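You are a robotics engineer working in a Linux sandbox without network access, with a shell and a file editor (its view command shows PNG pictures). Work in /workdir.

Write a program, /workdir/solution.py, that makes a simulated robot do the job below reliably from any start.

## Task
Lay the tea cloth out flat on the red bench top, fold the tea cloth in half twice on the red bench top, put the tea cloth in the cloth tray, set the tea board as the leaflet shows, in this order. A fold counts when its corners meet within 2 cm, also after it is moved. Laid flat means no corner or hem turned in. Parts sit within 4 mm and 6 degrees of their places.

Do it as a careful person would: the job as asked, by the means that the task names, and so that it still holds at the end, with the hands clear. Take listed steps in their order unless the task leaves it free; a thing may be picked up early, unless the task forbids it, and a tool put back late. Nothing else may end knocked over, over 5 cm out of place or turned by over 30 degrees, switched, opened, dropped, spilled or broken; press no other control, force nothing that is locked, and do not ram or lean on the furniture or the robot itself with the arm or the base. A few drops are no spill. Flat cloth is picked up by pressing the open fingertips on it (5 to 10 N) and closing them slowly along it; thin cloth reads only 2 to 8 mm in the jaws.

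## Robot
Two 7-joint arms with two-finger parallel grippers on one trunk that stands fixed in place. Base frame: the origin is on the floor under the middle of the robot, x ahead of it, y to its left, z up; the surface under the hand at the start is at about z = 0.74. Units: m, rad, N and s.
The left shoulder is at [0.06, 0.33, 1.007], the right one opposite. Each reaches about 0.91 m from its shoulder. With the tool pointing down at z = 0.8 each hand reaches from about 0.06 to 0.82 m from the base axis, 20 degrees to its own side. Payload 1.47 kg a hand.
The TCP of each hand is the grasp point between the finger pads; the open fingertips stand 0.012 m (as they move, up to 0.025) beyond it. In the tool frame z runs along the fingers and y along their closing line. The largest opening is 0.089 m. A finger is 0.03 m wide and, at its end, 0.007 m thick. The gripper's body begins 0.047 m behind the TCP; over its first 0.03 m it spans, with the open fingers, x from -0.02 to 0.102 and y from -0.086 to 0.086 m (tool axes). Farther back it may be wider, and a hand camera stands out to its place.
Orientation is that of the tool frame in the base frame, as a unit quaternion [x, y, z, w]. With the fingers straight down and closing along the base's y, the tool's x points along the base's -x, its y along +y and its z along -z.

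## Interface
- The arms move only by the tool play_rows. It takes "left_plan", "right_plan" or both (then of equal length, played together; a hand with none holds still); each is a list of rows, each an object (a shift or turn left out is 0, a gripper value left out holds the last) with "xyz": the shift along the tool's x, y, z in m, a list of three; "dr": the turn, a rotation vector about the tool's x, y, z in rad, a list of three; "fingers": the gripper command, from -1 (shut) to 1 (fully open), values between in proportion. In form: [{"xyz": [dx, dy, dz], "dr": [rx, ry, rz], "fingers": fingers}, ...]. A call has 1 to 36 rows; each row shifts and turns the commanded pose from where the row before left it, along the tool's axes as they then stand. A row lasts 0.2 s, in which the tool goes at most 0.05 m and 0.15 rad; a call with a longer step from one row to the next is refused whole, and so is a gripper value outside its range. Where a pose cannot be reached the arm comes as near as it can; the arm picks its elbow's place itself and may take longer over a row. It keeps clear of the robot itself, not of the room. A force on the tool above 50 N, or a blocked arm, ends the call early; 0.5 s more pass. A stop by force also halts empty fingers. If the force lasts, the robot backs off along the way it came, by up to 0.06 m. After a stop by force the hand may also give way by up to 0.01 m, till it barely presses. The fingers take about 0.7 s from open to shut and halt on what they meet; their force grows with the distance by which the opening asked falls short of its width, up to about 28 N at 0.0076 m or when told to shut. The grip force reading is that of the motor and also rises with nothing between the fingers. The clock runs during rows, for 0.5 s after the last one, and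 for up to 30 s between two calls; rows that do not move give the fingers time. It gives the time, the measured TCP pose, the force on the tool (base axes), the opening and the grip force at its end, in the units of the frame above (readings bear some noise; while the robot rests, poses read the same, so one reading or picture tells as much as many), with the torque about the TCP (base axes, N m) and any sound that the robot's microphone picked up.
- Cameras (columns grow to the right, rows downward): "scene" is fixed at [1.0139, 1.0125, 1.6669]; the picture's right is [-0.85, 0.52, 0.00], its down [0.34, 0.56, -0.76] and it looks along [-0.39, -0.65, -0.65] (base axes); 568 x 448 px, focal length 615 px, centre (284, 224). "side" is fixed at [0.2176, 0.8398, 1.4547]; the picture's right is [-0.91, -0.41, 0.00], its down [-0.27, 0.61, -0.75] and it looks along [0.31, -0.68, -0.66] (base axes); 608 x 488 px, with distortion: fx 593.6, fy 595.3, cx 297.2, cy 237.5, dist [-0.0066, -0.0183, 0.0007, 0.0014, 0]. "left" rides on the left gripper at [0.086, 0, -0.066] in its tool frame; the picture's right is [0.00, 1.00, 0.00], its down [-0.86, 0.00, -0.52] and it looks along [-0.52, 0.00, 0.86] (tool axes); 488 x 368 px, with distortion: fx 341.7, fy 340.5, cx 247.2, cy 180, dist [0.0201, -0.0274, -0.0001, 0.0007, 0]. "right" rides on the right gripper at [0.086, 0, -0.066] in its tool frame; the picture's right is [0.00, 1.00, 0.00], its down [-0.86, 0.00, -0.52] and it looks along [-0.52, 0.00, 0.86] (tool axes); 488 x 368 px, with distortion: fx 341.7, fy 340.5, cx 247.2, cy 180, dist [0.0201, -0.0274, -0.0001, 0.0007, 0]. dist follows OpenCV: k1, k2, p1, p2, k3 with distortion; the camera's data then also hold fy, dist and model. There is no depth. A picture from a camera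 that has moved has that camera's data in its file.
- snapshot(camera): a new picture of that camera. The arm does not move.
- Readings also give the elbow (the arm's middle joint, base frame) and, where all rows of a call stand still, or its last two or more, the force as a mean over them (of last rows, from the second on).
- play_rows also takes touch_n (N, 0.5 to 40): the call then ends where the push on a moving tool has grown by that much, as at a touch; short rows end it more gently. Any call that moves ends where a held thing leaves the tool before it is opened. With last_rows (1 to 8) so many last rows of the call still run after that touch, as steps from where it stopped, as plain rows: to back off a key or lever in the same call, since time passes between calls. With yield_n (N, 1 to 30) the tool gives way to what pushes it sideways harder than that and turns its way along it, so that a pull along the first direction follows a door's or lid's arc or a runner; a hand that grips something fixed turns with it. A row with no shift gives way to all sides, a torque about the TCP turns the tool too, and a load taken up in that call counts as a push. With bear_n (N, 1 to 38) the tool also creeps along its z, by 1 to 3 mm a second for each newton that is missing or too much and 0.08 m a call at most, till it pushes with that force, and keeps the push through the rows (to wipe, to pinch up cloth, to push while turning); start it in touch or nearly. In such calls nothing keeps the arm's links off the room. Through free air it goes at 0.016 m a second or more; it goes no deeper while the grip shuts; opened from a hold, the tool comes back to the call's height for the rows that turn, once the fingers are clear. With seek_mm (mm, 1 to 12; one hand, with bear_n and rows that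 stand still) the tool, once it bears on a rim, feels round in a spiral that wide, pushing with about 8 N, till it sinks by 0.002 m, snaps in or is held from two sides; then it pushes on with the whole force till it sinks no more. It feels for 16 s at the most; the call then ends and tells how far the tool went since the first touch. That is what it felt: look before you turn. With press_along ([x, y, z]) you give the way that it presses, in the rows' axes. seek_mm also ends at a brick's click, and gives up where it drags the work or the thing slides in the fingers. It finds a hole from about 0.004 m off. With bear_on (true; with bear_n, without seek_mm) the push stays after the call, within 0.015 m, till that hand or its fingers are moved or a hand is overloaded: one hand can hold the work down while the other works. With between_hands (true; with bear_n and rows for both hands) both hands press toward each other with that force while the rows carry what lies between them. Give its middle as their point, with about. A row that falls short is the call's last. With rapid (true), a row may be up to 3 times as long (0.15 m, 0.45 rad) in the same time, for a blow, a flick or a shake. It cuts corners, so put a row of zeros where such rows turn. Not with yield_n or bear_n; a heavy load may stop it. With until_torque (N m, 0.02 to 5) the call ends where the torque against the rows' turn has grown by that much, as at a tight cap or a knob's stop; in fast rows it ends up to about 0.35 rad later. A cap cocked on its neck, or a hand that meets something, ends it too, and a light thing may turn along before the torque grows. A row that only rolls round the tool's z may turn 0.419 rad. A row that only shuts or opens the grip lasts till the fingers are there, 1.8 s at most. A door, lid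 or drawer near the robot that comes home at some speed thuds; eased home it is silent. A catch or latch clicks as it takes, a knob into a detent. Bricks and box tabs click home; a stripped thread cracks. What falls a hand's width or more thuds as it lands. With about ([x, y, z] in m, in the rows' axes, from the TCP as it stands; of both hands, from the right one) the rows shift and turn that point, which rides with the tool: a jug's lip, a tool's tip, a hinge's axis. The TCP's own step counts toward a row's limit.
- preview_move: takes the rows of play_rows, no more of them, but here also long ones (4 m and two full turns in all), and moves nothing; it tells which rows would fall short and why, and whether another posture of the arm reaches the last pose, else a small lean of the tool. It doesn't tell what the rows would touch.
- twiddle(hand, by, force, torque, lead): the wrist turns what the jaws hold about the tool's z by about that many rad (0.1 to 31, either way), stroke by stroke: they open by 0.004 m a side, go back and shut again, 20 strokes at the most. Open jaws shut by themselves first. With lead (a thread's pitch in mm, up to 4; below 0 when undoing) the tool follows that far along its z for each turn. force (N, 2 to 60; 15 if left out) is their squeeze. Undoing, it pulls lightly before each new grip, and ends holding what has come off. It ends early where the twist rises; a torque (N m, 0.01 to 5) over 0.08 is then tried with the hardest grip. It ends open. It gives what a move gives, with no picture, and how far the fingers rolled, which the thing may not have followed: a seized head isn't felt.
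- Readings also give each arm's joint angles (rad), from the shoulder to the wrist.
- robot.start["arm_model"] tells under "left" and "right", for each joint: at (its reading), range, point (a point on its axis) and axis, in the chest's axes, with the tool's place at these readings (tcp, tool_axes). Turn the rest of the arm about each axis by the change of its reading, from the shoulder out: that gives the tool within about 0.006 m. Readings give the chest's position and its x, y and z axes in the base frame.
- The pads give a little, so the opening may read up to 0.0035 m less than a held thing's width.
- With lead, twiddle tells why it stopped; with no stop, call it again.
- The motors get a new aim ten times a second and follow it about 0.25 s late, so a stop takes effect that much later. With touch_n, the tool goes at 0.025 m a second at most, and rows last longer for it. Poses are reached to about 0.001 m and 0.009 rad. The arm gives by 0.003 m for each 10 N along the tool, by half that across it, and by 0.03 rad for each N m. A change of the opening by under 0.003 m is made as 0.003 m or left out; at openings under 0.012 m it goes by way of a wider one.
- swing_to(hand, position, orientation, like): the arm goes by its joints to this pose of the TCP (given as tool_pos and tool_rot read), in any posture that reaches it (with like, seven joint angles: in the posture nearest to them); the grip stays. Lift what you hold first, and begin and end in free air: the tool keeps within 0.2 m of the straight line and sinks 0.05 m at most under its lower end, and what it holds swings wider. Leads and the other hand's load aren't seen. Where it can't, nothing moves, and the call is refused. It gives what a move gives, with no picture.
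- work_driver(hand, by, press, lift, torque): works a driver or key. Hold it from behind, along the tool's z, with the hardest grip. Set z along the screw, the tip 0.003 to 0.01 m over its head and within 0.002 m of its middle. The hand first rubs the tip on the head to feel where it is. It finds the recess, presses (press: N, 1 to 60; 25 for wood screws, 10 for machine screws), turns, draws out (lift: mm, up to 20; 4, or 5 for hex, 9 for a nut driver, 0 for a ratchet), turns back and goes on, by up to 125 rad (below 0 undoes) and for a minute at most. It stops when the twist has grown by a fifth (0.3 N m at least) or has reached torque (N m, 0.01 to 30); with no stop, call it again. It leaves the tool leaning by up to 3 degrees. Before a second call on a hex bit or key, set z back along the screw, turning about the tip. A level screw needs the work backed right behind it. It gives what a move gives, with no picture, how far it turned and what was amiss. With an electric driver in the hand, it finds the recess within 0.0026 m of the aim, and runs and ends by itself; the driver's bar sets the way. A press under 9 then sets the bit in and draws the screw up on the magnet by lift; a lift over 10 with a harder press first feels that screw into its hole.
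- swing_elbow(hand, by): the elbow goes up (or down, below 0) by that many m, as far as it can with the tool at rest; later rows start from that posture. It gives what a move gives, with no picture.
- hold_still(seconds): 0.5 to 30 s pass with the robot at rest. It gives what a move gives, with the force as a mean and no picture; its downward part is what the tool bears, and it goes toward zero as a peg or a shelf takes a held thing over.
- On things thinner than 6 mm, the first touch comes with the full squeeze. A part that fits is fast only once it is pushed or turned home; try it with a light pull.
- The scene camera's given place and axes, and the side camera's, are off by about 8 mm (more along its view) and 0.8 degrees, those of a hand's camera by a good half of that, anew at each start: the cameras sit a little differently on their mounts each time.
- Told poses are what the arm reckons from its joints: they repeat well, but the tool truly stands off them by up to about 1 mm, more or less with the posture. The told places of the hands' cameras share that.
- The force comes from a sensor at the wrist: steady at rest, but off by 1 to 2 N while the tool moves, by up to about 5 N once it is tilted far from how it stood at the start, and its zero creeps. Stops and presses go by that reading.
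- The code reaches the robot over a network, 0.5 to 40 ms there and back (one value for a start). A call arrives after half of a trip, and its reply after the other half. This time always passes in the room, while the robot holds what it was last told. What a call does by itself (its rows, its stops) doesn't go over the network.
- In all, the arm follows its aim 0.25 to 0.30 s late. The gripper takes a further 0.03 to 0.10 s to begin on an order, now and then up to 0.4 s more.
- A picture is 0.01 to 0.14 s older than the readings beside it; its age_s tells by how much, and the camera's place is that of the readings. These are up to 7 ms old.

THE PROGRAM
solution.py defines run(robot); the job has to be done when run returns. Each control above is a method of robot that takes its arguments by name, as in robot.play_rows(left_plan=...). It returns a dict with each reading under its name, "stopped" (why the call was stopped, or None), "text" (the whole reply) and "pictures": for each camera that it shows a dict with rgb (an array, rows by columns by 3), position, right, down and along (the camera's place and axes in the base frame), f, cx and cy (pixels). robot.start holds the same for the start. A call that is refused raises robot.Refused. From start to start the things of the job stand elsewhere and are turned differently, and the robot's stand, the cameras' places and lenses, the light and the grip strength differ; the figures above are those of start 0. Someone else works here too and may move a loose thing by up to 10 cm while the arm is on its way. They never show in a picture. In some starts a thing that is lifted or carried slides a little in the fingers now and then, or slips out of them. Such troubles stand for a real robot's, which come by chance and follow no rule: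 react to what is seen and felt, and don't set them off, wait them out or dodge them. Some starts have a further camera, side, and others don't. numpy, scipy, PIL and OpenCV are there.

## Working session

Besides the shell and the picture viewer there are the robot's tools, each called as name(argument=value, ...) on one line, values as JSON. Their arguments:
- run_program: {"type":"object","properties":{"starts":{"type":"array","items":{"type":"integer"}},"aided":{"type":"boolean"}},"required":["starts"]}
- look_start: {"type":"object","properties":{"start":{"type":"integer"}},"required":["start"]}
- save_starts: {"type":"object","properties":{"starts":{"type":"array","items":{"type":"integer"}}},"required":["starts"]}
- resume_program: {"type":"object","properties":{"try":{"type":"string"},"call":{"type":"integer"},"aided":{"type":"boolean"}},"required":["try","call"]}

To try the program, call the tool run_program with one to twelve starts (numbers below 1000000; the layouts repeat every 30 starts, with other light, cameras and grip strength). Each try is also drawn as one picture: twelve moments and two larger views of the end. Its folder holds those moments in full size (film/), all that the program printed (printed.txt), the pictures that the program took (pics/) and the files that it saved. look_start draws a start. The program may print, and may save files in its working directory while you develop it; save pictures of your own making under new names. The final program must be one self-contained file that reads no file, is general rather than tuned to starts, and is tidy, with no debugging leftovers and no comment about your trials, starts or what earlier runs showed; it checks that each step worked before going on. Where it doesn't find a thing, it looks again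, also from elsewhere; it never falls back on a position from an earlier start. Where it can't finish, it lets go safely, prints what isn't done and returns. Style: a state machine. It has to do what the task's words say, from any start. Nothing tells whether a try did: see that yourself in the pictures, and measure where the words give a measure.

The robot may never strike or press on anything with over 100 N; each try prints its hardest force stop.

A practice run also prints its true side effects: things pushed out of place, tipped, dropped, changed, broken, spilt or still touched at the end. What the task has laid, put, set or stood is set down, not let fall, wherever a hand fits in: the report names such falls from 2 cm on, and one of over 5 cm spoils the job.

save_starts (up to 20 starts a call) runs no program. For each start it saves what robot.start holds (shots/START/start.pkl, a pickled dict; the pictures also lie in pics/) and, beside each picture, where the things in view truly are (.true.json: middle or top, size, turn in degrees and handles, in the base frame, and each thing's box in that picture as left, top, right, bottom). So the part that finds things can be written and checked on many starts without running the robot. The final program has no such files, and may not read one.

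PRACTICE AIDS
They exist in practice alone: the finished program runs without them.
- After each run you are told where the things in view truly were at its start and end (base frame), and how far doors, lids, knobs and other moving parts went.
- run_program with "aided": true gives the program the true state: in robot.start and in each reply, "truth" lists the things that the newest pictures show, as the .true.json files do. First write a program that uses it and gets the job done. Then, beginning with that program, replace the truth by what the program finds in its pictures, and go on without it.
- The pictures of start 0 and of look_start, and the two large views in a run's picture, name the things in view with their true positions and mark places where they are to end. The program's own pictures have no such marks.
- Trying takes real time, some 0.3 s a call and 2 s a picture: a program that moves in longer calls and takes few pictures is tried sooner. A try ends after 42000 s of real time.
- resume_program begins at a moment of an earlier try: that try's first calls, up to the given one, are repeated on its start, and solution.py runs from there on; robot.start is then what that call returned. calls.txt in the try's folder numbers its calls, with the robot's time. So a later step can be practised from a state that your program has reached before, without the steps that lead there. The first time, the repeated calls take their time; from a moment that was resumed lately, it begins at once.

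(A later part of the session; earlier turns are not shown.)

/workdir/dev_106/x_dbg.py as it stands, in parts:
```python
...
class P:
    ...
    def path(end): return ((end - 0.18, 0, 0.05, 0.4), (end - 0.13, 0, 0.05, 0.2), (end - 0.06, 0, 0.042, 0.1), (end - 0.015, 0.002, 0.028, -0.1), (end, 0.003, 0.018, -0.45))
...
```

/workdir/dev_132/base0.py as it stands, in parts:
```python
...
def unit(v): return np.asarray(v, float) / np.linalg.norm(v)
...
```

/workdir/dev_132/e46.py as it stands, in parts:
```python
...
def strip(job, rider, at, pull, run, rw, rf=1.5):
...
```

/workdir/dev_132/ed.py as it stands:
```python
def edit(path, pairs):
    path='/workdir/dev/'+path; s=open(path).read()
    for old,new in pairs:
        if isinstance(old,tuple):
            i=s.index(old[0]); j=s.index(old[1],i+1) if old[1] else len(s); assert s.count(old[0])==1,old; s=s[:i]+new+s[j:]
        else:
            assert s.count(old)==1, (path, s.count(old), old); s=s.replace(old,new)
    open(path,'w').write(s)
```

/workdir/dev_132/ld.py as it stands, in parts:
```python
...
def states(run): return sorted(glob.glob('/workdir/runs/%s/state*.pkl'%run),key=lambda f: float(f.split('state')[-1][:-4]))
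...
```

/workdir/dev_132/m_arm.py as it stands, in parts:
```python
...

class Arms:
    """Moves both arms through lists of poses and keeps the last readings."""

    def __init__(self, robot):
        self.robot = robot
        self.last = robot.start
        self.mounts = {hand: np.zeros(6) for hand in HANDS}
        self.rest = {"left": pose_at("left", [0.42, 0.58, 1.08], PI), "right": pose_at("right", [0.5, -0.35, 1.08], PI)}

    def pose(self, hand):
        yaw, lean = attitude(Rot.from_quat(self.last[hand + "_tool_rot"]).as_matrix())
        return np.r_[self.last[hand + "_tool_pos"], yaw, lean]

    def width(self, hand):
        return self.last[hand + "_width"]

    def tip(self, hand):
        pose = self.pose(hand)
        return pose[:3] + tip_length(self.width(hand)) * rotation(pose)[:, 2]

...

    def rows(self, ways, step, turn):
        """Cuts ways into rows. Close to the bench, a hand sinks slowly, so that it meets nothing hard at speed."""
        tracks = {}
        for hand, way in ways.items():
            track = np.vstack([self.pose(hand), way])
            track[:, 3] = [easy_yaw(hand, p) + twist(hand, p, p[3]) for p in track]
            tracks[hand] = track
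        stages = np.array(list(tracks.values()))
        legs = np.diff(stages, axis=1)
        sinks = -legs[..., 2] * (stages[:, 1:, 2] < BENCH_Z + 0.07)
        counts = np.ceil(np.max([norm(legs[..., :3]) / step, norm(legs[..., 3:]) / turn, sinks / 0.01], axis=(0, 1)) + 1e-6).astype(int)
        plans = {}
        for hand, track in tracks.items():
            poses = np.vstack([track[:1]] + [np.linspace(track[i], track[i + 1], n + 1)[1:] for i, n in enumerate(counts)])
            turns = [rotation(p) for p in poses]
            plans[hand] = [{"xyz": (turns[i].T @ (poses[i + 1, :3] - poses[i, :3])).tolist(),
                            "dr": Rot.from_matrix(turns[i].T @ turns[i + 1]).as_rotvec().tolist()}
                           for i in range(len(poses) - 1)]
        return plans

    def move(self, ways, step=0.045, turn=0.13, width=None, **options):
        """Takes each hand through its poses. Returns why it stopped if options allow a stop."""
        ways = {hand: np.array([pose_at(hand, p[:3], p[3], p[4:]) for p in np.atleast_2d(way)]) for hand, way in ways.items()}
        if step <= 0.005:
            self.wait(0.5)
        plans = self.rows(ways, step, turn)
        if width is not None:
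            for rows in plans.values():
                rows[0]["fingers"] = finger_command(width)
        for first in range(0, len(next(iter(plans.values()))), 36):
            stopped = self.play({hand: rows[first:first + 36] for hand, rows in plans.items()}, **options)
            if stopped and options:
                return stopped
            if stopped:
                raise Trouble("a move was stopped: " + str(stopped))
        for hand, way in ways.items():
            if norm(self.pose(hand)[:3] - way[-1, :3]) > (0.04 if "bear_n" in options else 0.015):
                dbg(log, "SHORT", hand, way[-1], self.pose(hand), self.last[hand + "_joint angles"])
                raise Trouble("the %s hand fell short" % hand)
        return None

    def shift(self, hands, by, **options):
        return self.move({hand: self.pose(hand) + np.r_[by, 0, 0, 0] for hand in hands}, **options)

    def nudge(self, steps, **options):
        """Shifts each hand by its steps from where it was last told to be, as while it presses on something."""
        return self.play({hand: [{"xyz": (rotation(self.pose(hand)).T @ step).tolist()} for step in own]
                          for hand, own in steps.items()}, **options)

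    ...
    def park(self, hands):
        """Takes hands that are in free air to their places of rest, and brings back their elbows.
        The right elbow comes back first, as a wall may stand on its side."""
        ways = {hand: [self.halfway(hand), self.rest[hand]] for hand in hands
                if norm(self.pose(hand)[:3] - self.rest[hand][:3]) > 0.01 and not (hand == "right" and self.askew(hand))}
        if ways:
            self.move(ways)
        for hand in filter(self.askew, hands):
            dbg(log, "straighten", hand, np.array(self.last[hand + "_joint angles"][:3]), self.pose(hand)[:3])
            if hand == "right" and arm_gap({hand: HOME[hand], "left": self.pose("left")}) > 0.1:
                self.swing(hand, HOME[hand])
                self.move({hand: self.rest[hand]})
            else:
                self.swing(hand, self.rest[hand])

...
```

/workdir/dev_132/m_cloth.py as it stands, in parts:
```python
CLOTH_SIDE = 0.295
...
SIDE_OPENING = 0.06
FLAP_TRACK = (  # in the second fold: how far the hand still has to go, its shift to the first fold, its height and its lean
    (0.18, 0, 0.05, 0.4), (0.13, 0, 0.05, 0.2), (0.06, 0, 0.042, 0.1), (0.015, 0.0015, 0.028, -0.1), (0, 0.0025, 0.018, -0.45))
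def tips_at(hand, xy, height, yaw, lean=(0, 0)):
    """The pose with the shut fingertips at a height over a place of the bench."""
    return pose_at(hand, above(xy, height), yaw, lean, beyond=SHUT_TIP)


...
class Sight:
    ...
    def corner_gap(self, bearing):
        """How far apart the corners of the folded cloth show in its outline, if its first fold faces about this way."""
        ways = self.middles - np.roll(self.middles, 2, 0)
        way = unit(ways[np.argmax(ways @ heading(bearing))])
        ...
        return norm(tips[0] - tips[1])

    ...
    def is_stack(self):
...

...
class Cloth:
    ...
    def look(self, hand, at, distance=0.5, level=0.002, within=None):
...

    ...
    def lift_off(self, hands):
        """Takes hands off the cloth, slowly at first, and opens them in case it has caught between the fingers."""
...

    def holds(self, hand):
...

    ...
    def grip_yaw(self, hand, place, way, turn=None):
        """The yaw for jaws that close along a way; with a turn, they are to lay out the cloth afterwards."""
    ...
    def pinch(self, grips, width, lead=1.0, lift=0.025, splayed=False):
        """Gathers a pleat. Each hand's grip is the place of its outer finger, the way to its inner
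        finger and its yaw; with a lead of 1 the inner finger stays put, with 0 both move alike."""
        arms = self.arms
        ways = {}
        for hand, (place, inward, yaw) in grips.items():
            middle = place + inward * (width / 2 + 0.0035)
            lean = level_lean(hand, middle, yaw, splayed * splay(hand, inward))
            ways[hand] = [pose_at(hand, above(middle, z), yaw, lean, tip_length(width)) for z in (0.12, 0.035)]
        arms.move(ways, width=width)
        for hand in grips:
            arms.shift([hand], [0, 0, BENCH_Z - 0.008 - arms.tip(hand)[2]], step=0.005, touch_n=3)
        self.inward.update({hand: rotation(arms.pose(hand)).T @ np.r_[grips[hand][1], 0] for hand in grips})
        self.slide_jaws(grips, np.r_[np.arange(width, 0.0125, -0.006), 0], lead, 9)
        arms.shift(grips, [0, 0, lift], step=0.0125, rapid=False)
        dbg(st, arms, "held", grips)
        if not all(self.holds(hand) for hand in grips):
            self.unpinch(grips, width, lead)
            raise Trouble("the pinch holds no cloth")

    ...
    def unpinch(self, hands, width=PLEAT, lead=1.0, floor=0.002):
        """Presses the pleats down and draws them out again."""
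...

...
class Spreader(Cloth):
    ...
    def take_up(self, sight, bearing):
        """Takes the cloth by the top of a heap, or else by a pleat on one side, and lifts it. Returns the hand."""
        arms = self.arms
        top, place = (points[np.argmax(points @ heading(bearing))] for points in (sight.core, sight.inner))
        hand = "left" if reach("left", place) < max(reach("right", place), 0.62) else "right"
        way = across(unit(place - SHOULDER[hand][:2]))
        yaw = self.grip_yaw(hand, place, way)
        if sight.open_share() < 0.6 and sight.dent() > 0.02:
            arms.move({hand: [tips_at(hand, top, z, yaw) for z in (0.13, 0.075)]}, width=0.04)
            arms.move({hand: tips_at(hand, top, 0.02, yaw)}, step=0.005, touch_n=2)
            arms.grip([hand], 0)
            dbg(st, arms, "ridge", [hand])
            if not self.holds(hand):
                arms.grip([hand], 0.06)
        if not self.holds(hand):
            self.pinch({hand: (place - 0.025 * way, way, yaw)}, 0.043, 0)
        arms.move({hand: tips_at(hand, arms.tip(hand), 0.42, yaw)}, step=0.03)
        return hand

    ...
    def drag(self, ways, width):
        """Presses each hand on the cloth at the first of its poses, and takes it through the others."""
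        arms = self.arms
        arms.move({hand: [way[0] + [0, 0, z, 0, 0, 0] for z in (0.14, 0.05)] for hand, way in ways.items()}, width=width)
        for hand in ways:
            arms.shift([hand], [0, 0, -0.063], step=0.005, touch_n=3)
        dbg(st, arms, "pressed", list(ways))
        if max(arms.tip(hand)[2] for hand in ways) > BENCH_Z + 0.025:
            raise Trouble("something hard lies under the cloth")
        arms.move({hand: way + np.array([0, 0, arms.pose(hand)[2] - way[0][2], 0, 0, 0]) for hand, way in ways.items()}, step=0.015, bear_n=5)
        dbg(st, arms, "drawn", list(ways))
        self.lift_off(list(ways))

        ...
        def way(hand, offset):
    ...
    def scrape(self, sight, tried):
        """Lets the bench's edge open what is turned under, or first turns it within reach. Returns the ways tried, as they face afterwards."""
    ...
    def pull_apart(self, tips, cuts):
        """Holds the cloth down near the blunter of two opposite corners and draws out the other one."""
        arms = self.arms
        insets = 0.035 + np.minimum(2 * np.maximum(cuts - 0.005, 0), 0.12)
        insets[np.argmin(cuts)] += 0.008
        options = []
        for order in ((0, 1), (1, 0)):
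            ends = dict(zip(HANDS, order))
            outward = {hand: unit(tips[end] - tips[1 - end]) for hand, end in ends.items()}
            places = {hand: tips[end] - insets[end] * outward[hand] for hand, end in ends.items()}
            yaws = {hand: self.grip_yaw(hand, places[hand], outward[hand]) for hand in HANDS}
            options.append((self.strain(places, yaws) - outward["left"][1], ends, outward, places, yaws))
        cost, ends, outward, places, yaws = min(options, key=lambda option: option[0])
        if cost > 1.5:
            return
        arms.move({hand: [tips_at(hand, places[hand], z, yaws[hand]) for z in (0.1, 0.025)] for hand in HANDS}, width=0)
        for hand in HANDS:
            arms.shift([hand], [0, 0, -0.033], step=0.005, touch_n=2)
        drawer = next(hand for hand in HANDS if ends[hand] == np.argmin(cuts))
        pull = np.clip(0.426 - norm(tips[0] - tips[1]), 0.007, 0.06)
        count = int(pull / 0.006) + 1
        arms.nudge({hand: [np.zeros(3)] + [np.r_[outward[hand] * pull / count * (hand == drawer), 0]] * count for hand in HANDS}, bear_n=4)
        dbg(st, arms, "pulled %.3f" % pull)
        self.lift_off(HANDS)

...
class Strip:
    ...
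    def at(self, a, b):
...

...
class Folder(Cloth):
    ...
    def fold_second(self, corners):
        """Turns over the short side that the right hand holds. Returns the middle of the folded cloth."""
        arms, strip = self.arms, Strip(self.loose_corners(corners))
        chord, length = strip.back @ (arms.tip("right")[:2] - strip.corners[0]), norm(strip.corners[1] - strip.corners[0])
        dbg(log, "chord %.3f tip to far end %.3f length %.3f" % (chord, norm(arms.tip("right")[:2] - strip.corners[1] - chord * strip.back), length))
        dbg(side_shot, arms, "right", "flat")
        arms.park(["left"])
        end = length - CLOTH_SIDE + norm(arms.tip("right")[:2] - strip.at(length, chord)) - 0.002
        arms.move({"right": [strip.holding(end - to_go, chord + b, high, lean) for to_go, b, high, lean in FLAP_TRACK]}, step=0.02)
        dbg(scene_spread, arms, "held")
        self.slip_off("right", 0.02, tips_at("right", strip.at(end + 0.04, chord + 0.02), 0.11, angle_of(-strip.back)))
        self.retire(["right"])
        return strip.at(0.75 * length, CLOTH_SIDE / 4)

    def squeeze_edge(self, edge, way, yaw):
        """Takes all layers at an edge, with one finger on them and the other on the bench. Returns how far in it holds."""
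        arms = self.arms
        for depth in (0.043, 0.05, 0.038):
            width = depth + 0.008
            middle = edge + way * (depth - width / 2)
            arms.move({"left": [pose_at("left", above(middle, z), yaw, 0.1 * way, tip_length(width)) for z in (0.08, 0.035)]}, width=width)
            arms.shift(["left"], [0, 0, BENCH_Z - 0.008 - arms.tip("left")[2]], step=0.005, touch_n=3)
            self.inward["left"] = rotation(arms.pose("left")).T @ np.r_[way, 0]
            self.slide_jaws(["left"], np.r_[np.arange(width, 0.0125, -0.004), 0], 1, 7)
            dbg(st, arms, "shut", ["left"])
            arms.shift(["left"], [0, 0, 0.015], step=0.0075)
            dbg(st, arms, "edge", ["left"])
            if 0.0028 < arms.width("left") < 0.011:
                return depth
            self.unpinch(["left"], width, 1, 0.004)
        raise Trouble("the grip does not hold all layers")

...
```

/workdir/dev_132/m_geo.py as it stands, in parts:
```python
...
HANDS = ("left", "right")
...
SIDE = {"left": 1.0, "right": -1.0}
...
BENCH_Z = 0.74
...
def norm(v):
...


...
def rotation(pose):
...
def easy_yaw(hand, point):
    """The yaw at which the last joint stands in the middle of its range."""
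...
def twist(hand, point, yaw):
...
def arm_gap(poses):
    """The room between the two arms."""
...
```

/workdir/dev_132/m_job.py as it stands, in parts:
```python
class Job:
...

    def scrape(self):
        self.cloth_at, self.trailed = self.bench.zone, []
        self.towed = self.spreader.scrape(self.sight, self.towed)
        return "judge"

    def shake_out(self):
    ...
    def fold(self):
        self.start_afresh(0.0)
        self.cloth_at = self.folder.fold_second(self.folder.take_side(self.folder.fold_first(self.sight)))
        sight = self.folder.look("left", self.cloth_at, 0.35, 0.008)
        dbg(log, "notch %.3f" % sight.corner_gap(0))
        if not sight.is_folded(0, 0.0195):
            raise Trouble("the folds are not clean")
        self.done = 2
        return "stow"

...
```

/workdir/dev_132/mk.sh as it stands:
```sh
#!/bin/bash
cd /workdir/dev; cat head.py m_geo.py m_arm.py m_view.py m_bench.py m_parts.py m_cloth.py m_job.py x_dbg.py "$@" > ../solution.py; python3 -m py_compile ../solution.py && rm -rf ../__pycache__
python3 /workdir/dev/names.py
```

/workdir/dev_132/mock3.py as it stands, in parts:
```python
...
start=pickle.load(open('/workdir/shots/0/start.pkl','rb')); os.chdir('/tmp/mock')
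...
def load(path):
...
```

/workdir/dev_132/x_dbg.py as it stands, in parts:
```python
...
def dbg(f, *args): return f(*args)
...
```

```bash
cd /workdir; cat dev/m_bench.py | grep -v '^$'
```

```text
# A kind of part: the radius and height of its rim, its full height, the width at which it is gripped
# and the fingertips' height there, and its looks (size, green, blue, hollowness) with their leeway.
Kind = namedtuple("Kind", "name count radius rim height width grip looks leeway")
POT = Kind("pot", 1, 0.029, 0.062, 0.062, 0.058, 0.035, (1.02, 0.69, 0.0, 0.65), (0.03, 0.05, 0.05, 0.25))
STRAINER = Kind("strainer", 1, 0.029, 0.045, 0.045, 0.058, 0.037, (1.015, 0.49, 0.11, 0.13), (0.03, 0.04, 0.05, 0.15))
LID = Kind("lid", 1, 0.0255, 0.009, 0.03, 0.017, 0.019, (1.02, 0.65, 0.02, -0.09), (0.03, 0.04, 0.05, 0.08))
CADDY = Kind("caddy", 1, 0.022, 0.064, 0.064, 0.044, 0.036, (0.98, 0.0, -0.3, -0.1), (0.03, 0.12, 0.1, 0.1))
CUP = Kind("cup", 4, 0.022, 0.038, 0.038, 0.044, 0.018, (1.035, 0.7, 0.0, 0.45), (0.03, 0.05, 0.05, 0.18))
KINDS = (POT, STRAINER, LID, CADDY, CUP)
BOARD_SIZE, BOARD_TOP = np.array([0.252, 0.148]), 0.022
TRAY_SIZE, TRAY_TOP = np.array([0.21, 0.21]), 0.022
LEAFLET_SIZE, LEAFLET_TOP = np.array([0.42, 0.193]), 0.27
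RECESSES = np.array([  # x and y on the board, and radius
    [-0.048, 0.038, 0.0247], [0.048, 0.038, 0.0228],
    [-0.096, -0.038, 0.0137], [-0.032, -0.038, 0.0137], [0.032, -0.038, 0.0137], [0.096, -0.038, 0.0137]])
MAP = Grid([0.1, -0.9], [1.0, 1.1], 0.005)
FAN = np.array([heading(angle) for angle in np.arange(0, 2 * PI, PI / 16)])
class Part:
    """A part, its place, the level on which it stands, and how doubtful its sighting was."""
    def __init__(self, kind, at, base=0.0, doubt=0.0):
        self.kind, self.at, self.base, self.doubt = kind, at, base, doubt
class Box(namedtuple("Box", "centre yaw size")):
    """A rectangular thing on the bench."""
    def place(self, local):
        return self.centre + turned(local, self.yaw)
    def distance(self, points):
        """How far points are outside it; below 0 within."""
        beyond = abs(turned(points - self.centre, -self.yaw)) - self.size / 2
        return norm(np.maximum(beyond, 0)) + np.minimum(beyond.max(-1), 0)
def find_box(layer, size, least):
    """The rectangle that best covers a marked patch of the map, or None."""
    half = int(norm(size) / 2 / MAP.cell) + 5
    cells = MAP.cell * np.moveaxis(np.mgrid[-half:half + 1, -half:half + 1], 0, -1)
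    best, found = least, None
    for yaw in np.radians(np.arange(-135, 45 if size[0] != size[1] else -45, 2)):
        distance = Box(np.zeros(2), yaw, size).distance(cells)
        inside = np.clip(0.5 - distance / MAP.cell, 0, 1)
        around = (1 - inside) * (distance < 0.02)
        score = cv2.filter2D(layer.astype(np.float32), -1, inside / inside.sum() - 0.5 * around / around.sum())
        if score.max() > best:
            best, found = score.max(), Box(MAP.low + MAP.cell * np.array(np.unravel_index(score.argmax(), score.shape)), yaw, size)
    return found
def colour_maps(views):
    """For each cell of the map, how many views show it, show bare bench, the board's and the tray's wood."""
    maps = np.zeros((4,) + MAP.shape)
    for view in views:
        green, blue, _ = np.moveaxis(view.tints(), -1, 0)
        yellow = green - blue
        bare = (abs(yellow) < 0.2) & (green > -0.2) & (green < 0.28)
        board = (yellow > 0.48) & (blue < -0.14) & (green > 0.24) & (green < 0.45)
        tray = (yellow > 0.22) & (yellow < 0.48) & (green > 0.08) & (green < 0.3)
        for layer, mask, height in zip(maps, (np.ones_like(bare), bare, board, tray), (0, 0, BOARD_TOP, 0.012)):
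            image, shown = view.plan(MAP, BENCH_Z + height, mask.astype(np.float32))
            layer += image * shown
    return maps[0], maps[1], maps[2] / np.maximum(maps[0], 1), maps[3] / np.maximum(maps[0], 1)
def fit_circle(grid, image, shown, centre, radius, reaches):
    """Fits a circle to the places where an image falls off outward. Also returns the share that fits."""
    for far in reaches:
        offsets = np.linspace(-far, far, 25) * grid.cell
        ways = FAN[grid.sample(shown.astype(np.float32), centre + (radius + 3 * grid.cell) * FAN) > 0.99]
        if len(ways) < 12:
            return centre, radius, 0.0
        profiles = grid.sample(image, centre + (radius + offsets[:, None]) * ways[:, None])
        points = centre + (radius + falls(profiles, offsets))[:, None] * ways
        fit = optimize.least_squares(lambda x: (norm(points - x[:2]) - x[2]) / grid.cell, np.r_[centre, radius],
                                     loss="cauchy", f_scale=0.4, x_scale=grid.cell)
        centre, radius = fit.x[:2], fit.x[2]
    return centre, radius, (abs(fit.fun) < 0.7).sum() / len(FAN)
def find_parts(view, base=0.0):
    """The parts that stand upright at a level in a picture, known by their rims."""
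    level = BENCH_Z + base + 0.04
    depth = view.eye[2] - level
    corners = view.ground(np.array([[0, 0], [0, 1], [1, 0], [1, 1]]) * view.rgb.shape[1::-1], level)[:, :2]
    grid = Grid(np.maximum(corners.min(0), view.eye[:2] - 1.3 * depth), np.minimum(corners.max(0), view.eye[:2] + 1.3 * depth),
                max(depth / view.K[0, 0], 0.0008))
    image, shown = view.plan(grid, level, view.tints())
    green, blue, light = np.moveaxis(image, -1, 0)
    pale = light + (green - blue) / 3 - blue
    edge = pale if base == 0 else abs(green + blue) + 0.6 * pale if base < 0.06 else 2 * (green - blue) + 0.3 * light
    glare = (view.plan(grid, level)[0][..., 0] > 245).astype(np.float32)
    slope = np.array(np.gradient(cv2.GaussianBlur(edge, (0, 0), 1.0))) * ndimage.binary_erosion(shown, iterations=3)
    slope = (slope / (np.hypot(*slope) + 0.03)).astype(np.float32)
    radii = np.array([kind.radius * depth / (depth + 0.04 - kind.rim) for kind in KINDS])
    guesses = np.outer(radii, 1.02 + np.array([-0.006, 0, 0.006]) / depth).ravel()
    scores = []
    for radius in guesses / grid.cell:
        steps = np.mgrid[-int(radius) - 4:int(radius) + 5, -int(radius) - 4:int(radius) + 5]
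        ring = np.exp(-(np.hypot(*steps) - radius) ** 2 / 2)
        scores.append(-sum(cv2.filter2D(slope[k], -1, ring * steps[k] / radius / ring.sum()) for k in (0, 1)))
    best = np.max(scores, axis=0)
    parts = []
    for cell in np.argwhere((best == ndimage.maximum_filter(best, int(2 * radii.min() / grid.cell))) & (best > 0.33)):
        guess = guesses[np.argmax([score[tuple(cell)] for score in scores])]
        centre, radius, share = fit_circle(grid, edge, shown, grid.low + grid.cell * cell, guess, (3.5, 2.5))
        def band(layer, inner, outer):
            return np.median(grid.sample(layer, centre + radius * np.linspace(inner, outer, 4)[:, None, None] * FAN))
        looks = band(green, 0.6, 0.9), band(blue, 0.6, 0.9), band(pale, 0.88, 0.95) - band(pale, 0.6, 0.75)
        if band(glare, 0, 0.9) > 0.5 and base < 0.06 and abs(radius / radii[KINDS.index(CADDY)] - 1) < 0.05:
            looks = CADDY.looks[1:]
        odds = [norm((np.r_[radius / size, looks] - kind.looks) / kind.leeway) for kind, size in zip(KINDS, radii)]
        if share > 0.6 and min(odds) < 4.5:
            kind = KINDS[np.argmin(odds)]
            at = view.ground(view.project(np.r_[centre, level]), BENCH_Z + base + kind.rim)[:2]
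            parts.append(Part(kind, at, base, min(odds) + 8 * (1 - share) + 2 * norm(at - view.eye[:2]) / depth))
    return parts
def board_edges():
    """Points along the edges of the board, and the way outward at each."""
    normals = np.repeat([[1, 0], [-1, 0], [0, 1], [0, -1]], 20, axis=0)
    along = np.tile(np.linspace(-0.9, 0.9, 20), 4)[:, None] * abs(normals[:, ::-1])
    return (normals + along) * BOARD_SIZE / 2, normals
def fit_board(views, board, mount, calibrate):
    """Fits the board to its edges in pictures from above; to calibrate, also the camera's seat on its mount."""
    points, normals = board_edges()
    level = BENCH_Z + BOARD_TOP
    spread = np.r_[0.004, 0.004, 0.008, 0.008, 0.008, 0.008] * calibrate
    state = np.r_[np.zeros(6), board.centre, board.yaw, 0]
    for far in (0.018, 0.006, 0.004):
        offsets, found = np.linspace(-far, far, 41), []
        for view in views:
            view.seat(mount + state[:6] * spread)
            lines = state[6:8] + turned(points[:, None] + offsets[:, None] * normals[:, None], state[8])
            pixels = view.project(np.dstack([lines, np.full(lines.shape[:2], level)])).astype(np.float32)
            image = cv2.GaussianBlur(view.rgb[..., 1].astype(np.float32), (0, 0), 0.7)
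            shown = cv2.remap(view.clear, pixels, None, cv2.INTER_NEAREST).all(1)
            edges = points + falls(cv2.remap(image, pixels, None, cv2.INTER_CUBIC), offsets)[:, None] * normals
            found.append((view, view.project(np.c_[state[6:8] + turned(edges, state[8]), np.full(len(edges), level)]), shown))
        def misfit(x):
            return np.concatenate([
                (((turned(view.seat(mount + x[:6] * spread).ground(pixels, level)[:, :2] - x[6:8], -x[8]) - points) * normals).sum(1)
                 - x[9])[shown] for view, pixels, shown in found])
        state = optimize.least_squares(lambda x: np.r_[misfit(x) / 0.0004, x[:6], x[9] / 0.0005], state, loss="cauchy",
                                       x_scale=np.r_[np.ones(6), 0.003, 0.003, 0.01, 0.001]).x
    if (abs(misfit(state)) < 0.0008).sum() < 40 * len(views):
        raise Trouble("the board's edges are not where they were expected")
    return Box(state[6:8], state[8], BOARD_SIZE), mount + state[:6] * spread
def recess_darkness(view, board):
    """How much darker the picture is within the recesses than around them."""
    rings = board.place(RECESSES[:, None, None, :2] + (RECESSES[:, 2, None] + [-0.003, 0.004])[..., None, None] * FAN)
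    light = lookup(view.tints()[..., 2], view.project(np.concatenate([rings, np.full(rings.shape[:-1] + (1,), BENCH_Z + BOARD_TOP)], -1)))
    return np.median(light[:, 1] - light[:, 0], axis=1)
class Bench:
    """What is known of the bench top and the things on it."""
    def __init__(self, arms):
        self.arms = arms
        self.board = self.tray = self.leaflet = self.zone = self.heap = None
        self.loose, self.seated = [], {}
        self.surveys = 0
    def survey(self):
        """Looks over the whole bench with both hands' cameras; if parts are missing, once more from other places."""
        arms, views = self.arms, []
        for _ in range(2):
            aside = np.array([(0, 0), (0.05, 0.07), (-0.02, 0.12)][self.surveys % 3])
            self.surveys += 1
            for ys, xs in (((0.32, -0.3), (0.36, 0.53, 0.7)), ((0.64, 0.02), (0.7, 0.53, 0.36))):
                for x in xs:
                    arms.move({hand: view_pose(above(aside + [x, y], 0), 0.5, PI, hand=hand) for hand, y in zip(HANDS, ys)}, width=OPEN)
                    views += [arms.view(hand) for hand in HANDS]
            if self.outline(views)[1][0] < -0.58:
                for x in (0.38, 0.66):
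                    arms.move({"right": view_pose(above([x, -0.56], 0), 0.5, PI, hand="right")})
                    views.append(arms.view("right"))
            self.read(views)
            arms.rest["right"] = pose_at("right", [0.49, max(self.ends[0] - 0.04, -0.55), 1.08], PI)
            arms.park(HANDS)
            dbg(log, "survey", len(self.loose), len(self.seated))
            if len(self.loose) + len(self.seated) >= len(SEATS):
                return
    def outline(self, views):
        """The bench's near edge, and its ends."""
        bare = largest(ndimage.binary_opening(colour_maps(views)[1] > 0.6, iterations=2))
        rows, columns = np.flatnonzero(bare.sum(1) > 60), np.flatnonzero(bare.sum(0) > 25)
        if not len(rows) or not len(columns):
            raise Trouble("the bench is not in view")
        return MAP.low[0] + MAP.cell * rows[0], MAP.low[1] + MAP.cell * columns[[0, -1]]
    def read(self, views):
        cells = MAP.points()
        seen, bare, board, tray = colour_maps(views)
        self.near, self.ends = self.outline(views)
        self.top = (cells[..., 0] >= self.near) & (cells[..., 1] >= self.ends[0]) & (cells[..., 1] <= self.ends[1])
        taken = self.top & (bare < 0.6)
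        found = find_box(board * self.top, BOARD_SIZE, 0.25), find_box(tray * self.top, TRAY_SIZE, 0.25) or self.tray
        if None in found:
            raise Trouble("the board or the tray is not in view")
        self.take_board(found[0])
        self.tray = found[1]
        taken &= (self.board.distance(cells) > 0.012) & (self.tray.distance(cells) > 0.012)
        self.leaflet = find_box(taken * np.where(seen > 0, 1.0, 0.5), LEAFLET_SIZE, 0.35) or Box(np.array([2.0, 0]), 0, LEAFLET_SIZE)
        taken &= self.leaflet.distance(cells) > 0.012
        self.loose = []
        for part in sorted((part for view in views for part in find_parts(view)), key=lambda part: part.doubt):
            if (part.doubt < 7 and self.near - 0.02 < part.at[0] < 0.87
                    and self.leaflet.distance(part.at) > 0 and self.board.distance(part.at) > 0
                    and all(norm(part.at - other.at) > 0.035 for other in self.loose)
                    and sum(other.kind is part.kind for other in self.loose) < part.kind.count):
                self.loose.append(part)
                taken &= norm(cells - part.at) > part.kind.radius + 0.008
        self.clutter = ndimage.binary_opening(taken & (seen > 0), iterations=2)
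        self.heap = largest(self.clutter & (cells[..., 0] < 0.86))
    def heap_middle(self):
        """The middle of the largest thing that is none of those known, or None."""
        return MAP.points()[self.heap].mean(0) if self.heap.sum() * MAP.cell ** 2 > 0.004 else None
    def open_cells(self, grid, parts=True):
        """The cells of the bench top on which nothing known stands."""
        cells = grid.points()
        free = self.inset(cells) > 0.004
        for box in (self.board, self.tray, self.leaflet):
            free &= box.distance(cells) > 0.008
        for part in self.loose if parts else ():
            free &= norm(cells - part.at) > part.kind.radius + 0.012
        return free
    def choose_zone(self):
        """Picks the work place for the cloth, and the place of its first fold."""
        cells, free = MAP.points(), self.open_cells(MAP, False)
        costs = 8 * np.maximum(0.2 - MAP.cell * ndimage.distance_transform_cdt(free, "chessboard"), 0)
        costs += 3 * np.maximum(0.24 - self.leaflet.distance(cells), 0) + norm((cells - [0.48, 0]) * [0.6, 1])
        costs += 3 * np.maximum(cells[..., 1] - 0.08, 0) + 12 * np.maximum(self.ends[0] + 0.275 - cells[..., 1], 0)
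        for hand in HANDS:
            costs += 4 * np.maximum(reach(hand, cells + [0.15, SIDE[hand] * 0.06]) - 0.71, 0)
        for part in self.loose:
            costs += 0.03 * (abs(cells - part.at).max(-1) < 0.25)
        self.zone = cells[np.unravel_index(np.argmin(costs), costs.shape)]
        ahead = ~free & (abs(cells[..., 1] - self.zone[1]) < 0.16) & (cells[..., 0] > self.zone[0])
        self.far = cells[ahead][:, 0].min(initial=1.0)
        self.fold = np.array([max(self.near + 0.16, min(self.far - 0.2, 0.47)), self.zone[1]])
        self.track = self.tow_track(self.fold + [-0.129, 0.074], 0, 1)
    def off_zone(self, points):
        """How far points are from where the cloth and the hands need room till it is folded."""
        heap = self.zone if self.heap_middle() is None else self.heap_middle()
        boxes = (Box(self.zone - [0.05, 0], 0, np.array([0.59, 0.53])), Box(self.fold - [0.035, 0.25], 0, np.array([0.24, 0.2])),
                 Box((heap + self.zone) / 2, angle_of(heap - self.zone), np.array([norm(heap - self.zone), 0.28])))
        return np.min([box.distance(points) for box in boxes], axis=0)
    def hindrance(self, points, folded, margin=0.0):
        """How much parts at these points are in the way: greatly if of the next step, a little if of another one."""
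        now, later = (self.off_zone(points), self.off_track(points))[::-1 if folded else 1]
        return np.where(now < margin, 2 + 30 * (margin - now), later < margin)
    def off_track(self, points):
        """How far parts at these points are from the way of the folded cloth to the tray."""
        places, yaws = self.track
        middles = np.vstack([places + far * np.c_[np.cos(yaws), np.sin(yaws)] for far in (0.04, 0.11)])
        return spatial.KDTree(middles[self.tray.distance(middles) > -0.02]).query(points)[0] - 0.135
    def tow_track(self, tail, yaw, heed):
        """A smooth way along which the folded cloth can be drawn into the tray: places of its trailing edge, and headings.
        The more heed it takes of the parts, the further it goes round them."""
        share = np.linspace(0, 1, 36)[:, None]
        weights = np.hstack([(1 - share) ** 3, 3 * share * (1 - share) ** 2, 3 * share ** 2 * (1 - share), share ** 3])
        outline = np.array([(x, y) for x in (0, 0.05, 0.1, 0.15) for y in (-0.075, 0, 0.075)])
        options = []
        for side, askew, first, last in product(range(4), (-0.12, 0, 0.12), *[(0.04, 0.07, 0.1, 0.14, 0.2, 0.28, 0.38)] * 2):
            inward = heading(self.tray.yaw + side * PI / 2 + askew)
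            end = self.tray.centre - (0.063 - 0.05 * abs(askew)) * inward
            places = weights @ np.array([tail, tail + first * heading(yaw), end - last * inward, end])
            steps = places[2:] - places[:-2]
            yaws = np.unwrap(np.r_[yaw, np.arctan2(steps[:, 1], steps[:, 0]), angle_of(inward)])
            ways = np.c_[np.cos(yaws), np.sin(yaws)]
            cloth = places[:, None] + outline[:, :1] * ways[:, None] + outline[:, 1:] * ways[:, None, ::-1] * [-1, 1]
            lengths, bends = norm(np.diff(places, axis=0)), abs(np.diff(yaws))
            options.append((lengths.sum() + 0.1 * bends.sum() + 2 * np.maximum(bends - lengths / 0.11, 0).sum() + 1.5 * abs(askew)
                            + 0.5 * (yaws[np.argmax(self.tray.distance(cloth).min(1) < 0)] - yaws[-1] + askew) ** 2
                            + 30 * max(0.012 - self.board.distance(cloth).min(), 0) + 80 * max(0.03 - self.leaflet.distance(cloth).min(), 0)
                            + 30 * max(-self.inset(cloth).min() - 0.01, 0) + heed * sum(max(0.055 - norm(cloth - part.at).min(), 0) for part in self.loose)
                            + 8 * max(abs(reach("left", places + 0.11 * ways) - 0.5).max() - 0.22, 0), places, yaws))
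        return min(options, key=lambda option: option[0])[1:]
    def find_tray(self):
        self.arms.move({"left": view_pose(above(self.tray.centre - [0.03, 0], 0), 0.45, PI, hand="left")}, width=OPEN)
        tray = find_box(colour_maps([self.arms.view("left")])[3] * self.top, TRAY_SIZE, 0.25)
        if tray is None:
            raise Trouble("the tray is not where it was")
        self.tray = tray
    def surroundings(self, points, skip=()):
        """The level distance from points to each thing on the bench, and the things' heights."""
        parts = [part for part in self.loose + list(self.seated.values()) if part not in skip]
        discs = [[*part.at, part.kind.radius, part.base + part.kind.rim + 0.008 * (part.kind is LID)] for part in parts]
        discs += [[*part.at, LID.width / 2, part.base + LID.height] for part in parts if part.kind is LID]
        discs += [[*cell, 0.014, 0.06 if cell[0] < 0.85 else 0.15] for cell in MAP.points()[::4, ::4][self.clutter[::4, ::4]]]
        discs = np.array(discs + [[2, 0, 0, 0]])
        points = np.asarray(points)[..., :2]
        boxes = [(self.board, BOARD_TOP), (self.tray, TRAY_TOP)] + [
            (self.leaflet._replace(size=LEAFLET_SIZE * [1, 1 - low]), LEAFLET_TOP * (low + 0.25)) for low in (0, 0.25, 0.5, 0.75)]
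        distances = np.concatenate([norm(points[..., None, :] - discs[:, :2]) - discs[:, 2],
                                    np.stack([box.distance(points) for box, _ in boxes], -1)], -1)
        return distances, np.r_[discs[:, 3], [height for _, height in boxes]]
    def gaps(self, poses, width, skip=()):
        """The room that a hand has at each pose."""
        shape = hand_shape(width)
        centres = placed(poses, shape)
        distances, heights = self.surroundings(centres, skip)
        return (np.hypot(np.maximum(distances, 0), np.maximum(centres[..., 2:] - BENCH_Z - heights, 0)).min(-1) - shape[:, 3]).min(-1)
    def inset(self, points):
        """How far points are within the edges of the bench top."""
        return np.minimum(points[..., 0] - self.near, np.minimum(points[..., 1] - self.ends[0], self.ends[1] - points[..., 1]))
    def take_board(self, box):
        """Keeps a newly seen place of the board, the same way round as before."""
        flip = self.board is not None and np.cos(box.yaw - self.board.yaw) < 0
        self.board = box._replace(yaw=wrap(box.yaw + PI * flip))
        for seat, part in self.seated.items():
            part.at = self.place_of(seat)
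    def place_of(self, seat):
        return self.board.place(RECESSES[seat.recess, :2])
    def board_pose(self, height, turn=0.0, tilt=0.28):
        """A pose with the left camera over the board, so that it sees none of its sides."""
        yaw = easy_yaw("left", self.board.centre) + turn
        pose = np.r_[0, 0, 0, yaw, -tilt * heading(yaw)]
        pose[:3] = above(self.board.centre - 0.05 * heading(yaw), BOARD_TOP + height) - rotation(pose) @ CAMERA_AT
        return pose
    def calibrate(self):
        """Finds how the left camera sits on its mount, and which way round the board lies."""
        arms, views = self.arms, []
        for height, turn, tilt in ((0.4, 0, 0.3), (0.4, 1.5, 0.4), (0.22, 1.5, 0.2), (0.22, 0, 0.2), (0.22, -1.5, 0.2), (0.4, -1.5, 0.4)):
            arms.move({"left": self.board_pose(height, turn, tilt)}, width=OPEN)
            views.append(arms.view("left"))
        arms.park(["left"])
        board, arms.mounts["left"] = fit_board(views, self.board, np.zeros(6), True)
        self.board = max((board, board._replace(yaw=wrap(board.yaw + PI))), key=lambda box: recess_darkness(views[0], box).sum())
```

```bash
cd /workdir/dev; cat > /tmp/e.py <<'E'
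import sys; sys.path.insert(0,'/workdir/dev')
from ed import edit
edit('m_arm.py',[
(('    def rows(self, ways, step, turn):','    def move(self'),'''    def tracks(self, ways, step=0.045, turn=0.13):
        """Cuts ways into steps. Close to the bench, a hand sinks slowly, so that it meets nothing hard at speed."""
        stages = np.array([np.vstack([self.pose(hand), way]) for hand, way in ways.items()])
        stages[..., 3] = [[easy_yaw(hand, p) + twist(hand, p, p[3]) for p in own] for hand, own in zip(ways, stages)]
        legs = np.diff(stages, axis=1)
        sinks = -legs[..., 2] * (stages[:, 1:, 2] < BENCH_Z + 0.07)
        counts = np.ceil(np.max([norm(legs[..., :3]) / step, norm(legs[..., 3:]) / turn, sinks / 0.01], axis=(0, 1)) + 1e-6).astype(int)
        return {hand: np.vstack([own[:1]] + [np.linspace(own[i], own[i + 1], n + 1)[1:] for i, n in enumerate(counts)])
                for hand, own in zip(ways, stages)}

'''),
('''        plans = self.rows(ways, step, turn)
''','''        plans = {hand: [row_between(*pair) for pair in zip(poses, poses[1:])] for hand, poses in self.tracks(ways, step, turn).items()}
'''),
('''class Arms:
''','''def row_between(start, end):
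    back = rotation(start).T
    return {"xyz": (back @ (end - start)[:3]).tolist(), "dr": Rot.from_matrix(back @ rotation(end)).as_rotvec().tolist()}


class Arms:
'''),
('''    def shift(self, hands''','''    def cross(self, ways, **options):
        """Takes hands through free air. They turn only while they are well apart, and go one after the other if that leaves more room."""
        def apart(poses, hand):
            return poses[hand] + [0, SIDE[hand] * np.clip((0.34 - poses["left"][1] + poses["right"][1]) / len(ways), 0, 0.12), 0, 0, 0, 0]

        def room(order):
            return round(min(0.01, *(arm_gap(dict(zip(order, poses))) for poses in zip(*self.tracks(order).values()))), 2)

        here = {hand: self.pose(hand) for hand in HANDS}
        there = {**here, **{hand: way[0] for hand, way in ways.items()}}
        wide = {hand: [apart(here, hand), apart(there, hand)] for hand in ways}
        orders = [wide] + [{first: wide[first] + wide[first][1:], second: wide[second][:1] + wide[second]} for first, second in permutations(ways, 2)]
        orders = [{hand: [*order[hand], *way] for hand, way in ways.items()} for order in orders]
        self.move(max(orders, key=room) if len(ways) > 1 else orders[0], **options)

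    def shift(self, hands'''),
('''        if ways:
            self.move(ways)
''','''        if ways:
            self.cross(ways)
''')])
edit('m_cloth.py',[
('''        arms.move(ways, width=width)
        for hand in grips:''','''        arms.cross(ways, width=width)
        for hand in grips:'''),
('''arms.move({hand: [way[0] + [0, 0, z''','''arms.cross({hand: [way[0] + [0, 0, z'''),
('''arms.move({hand: [tips_at(hand, places[hand], z, yaws[hand]) for z in (0.1''','''arms.cross({hand: [tips_at(hand, places[hand], z, yaws[hand]) for z in (0.1'''),
('''        if not self.holds(hand):
            self.pinch({hand: (place - 0.025 * way, way, yaw)}, 0.043, 0)
''','''        if not self.holds(hand):
            self.pinch({hand: (place - 0.025 * way, way, yaw)}, 0.043, 0)
            if sight.is_stack() and arms.width(hand) > 0.0036:
                self.unpinch([hand], 0.043, 0)
                self.pinch({hand: (place - 0.0215 * way, way, yaw)}, 0.036, 0)
'''),
('''"""Takes the cloth by the top of a heap, or else by a pleat on one side, and lifts it. Returns the hand."""''','''"""Takes the cloth by the top of a heap, or else by a pleat of its upper layer on one side, and lifts it. Returns the hand."""'''),
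('''        end = length - CLOTH_SIDE + norm(arms.tip("right")[:2] - strip.at(length, chord)) - 0.002
''','''        end = length - np.interp(norm(arms.tip("right")[:2] - strip.at(length, chord)), *FLAP_IN_JAWS)
'''),
('''FLAP_TRACK = (''','''FLAP_IN_JAWS = (0.243, 0.255, 0.268), (0.058, 0.039, 0.017)  # by the length of cloth outside the jaws, how far the hem lands beyond them
FLAP_TRACK = ('''),
('''    def squeeze_edge(self''','''    def pat_corners(self, sight):
        """Brushes the loose corners outward and presses them down."""
        arms = self.arms
        corner = sight.quad[np.argmax(sight.quad @ [-1, 1])]
        inward = unit(sight.centre - corner)
        yaw = self.grip_yaw("left", corner, inward)
        arms.move({"left": [tips_at("left", corner + far * inward, high, yaw) for far, high in ((0.055, 0.1), (0.055, 0.018), (0.018, 0.016))]}, width=0)
        arms.shift(["left"], [0, 0, -0.02], step=0.004, touch_n=3)
        arms.nudge({"left": [np.zeros(3)] * 10}, bear_n=6)
        self.lift_off(["left"])

    def squeeze_edge(self''')])
edit('m_job.py',[
('''    def scrape(self):
''','''    def scrape(self):
        """Uses the bench's edge, unless the robot's stand leaves no drop behind it."""
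        if self.bench.near < 0.2:
            return "tow"
'''),
('''        sight = self.folder.look("left", self.cloth_at, 0.35, 0.008)
        dbg(log, "notch %.3f" % sight.corner_gap(0))
''','''        self.folder.pat_corners(self.folder.look("left", self.cloth_at, 0.35, 0.008))
        sight = self.folder.look("left", self.cloth_at, 0.35, 0.008)
        dbg(log, "notch %.3f" % sight.corner_gap(0))
''')])
E
python3 /tmp/e.py; cat e42.py; bash mk.sh e42.py; cd ..; python3 dev/mock3.py -q 107 | tail -15; python3 - <<'E'
import sys; sys.path.insert(0,'/workdir/dev')
from ld import *
import re
N={}
for d in sorted(glob.glob('runs/1[23]*')):
    s=states(d[5:])
    if s:
        try: N[int(re.search(r'start(\d+)',d)[1])%30]=round(pickle.load(open(s[-1],'rb'))[4]['near'],3)
        except Exception: pass
print(sorted(N.items()))
E
```

```text
STOP_AT, RESUME, CAP, CORNER_SHOTS, RESUMED_STOP, STOP_DONE = (), {'fold': 'judge'}, 1000, False, ('take_up',), 3
clock 05:40:44
== 107
zone [.525 .   ] near .325 far .76 parts 8
   REACH left slide_jaws 0.657 [ 0.801  0.402  0.777  2.092  0.053 -0.039]
107 calls 276 time 540 cpu 20 Counter({'judge': 8, 'clear': 5, 'scrape': 3, 'smooth': 2, 'wake': 1, 'shake_out': 1, 'tow': 1, 'fold': 1, 'stow': 1, 'judge_tray': 1})
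clock 05:41:04
[(0, np.float64(0.32)), (1, np.float64(0.28)), (3, np.float64(0.275)), (5, np.float64(0.28)), (7, np.float64(0.32)), (8, np.float64(0.22)), (9, np.float64(0.325)), (10, np.float64(0.225)), (11, np.float64(0.325)), (12, np.float64(0.275)), (13, np.float64(0.28)), (14, np.float64(0.27)), (15, np.float64(0.17)), (16, np.float64(0.325)), (17, np.float64(0.325)), (18, np.float64(0.375)), (19, np.float64(0.325)), (20, np.float64(0.33)), (21, np.float64(0.23)), (22, np.float64(0.275)), (23, np.float64(0.22)), (24, np.float64(0.27)), (25, np.float64(0.275)), (26, np.float64(0.275)), (27, np.float64(0.23)), (28, np.float64(0.27)), (29, np.float64(0.275))]
```

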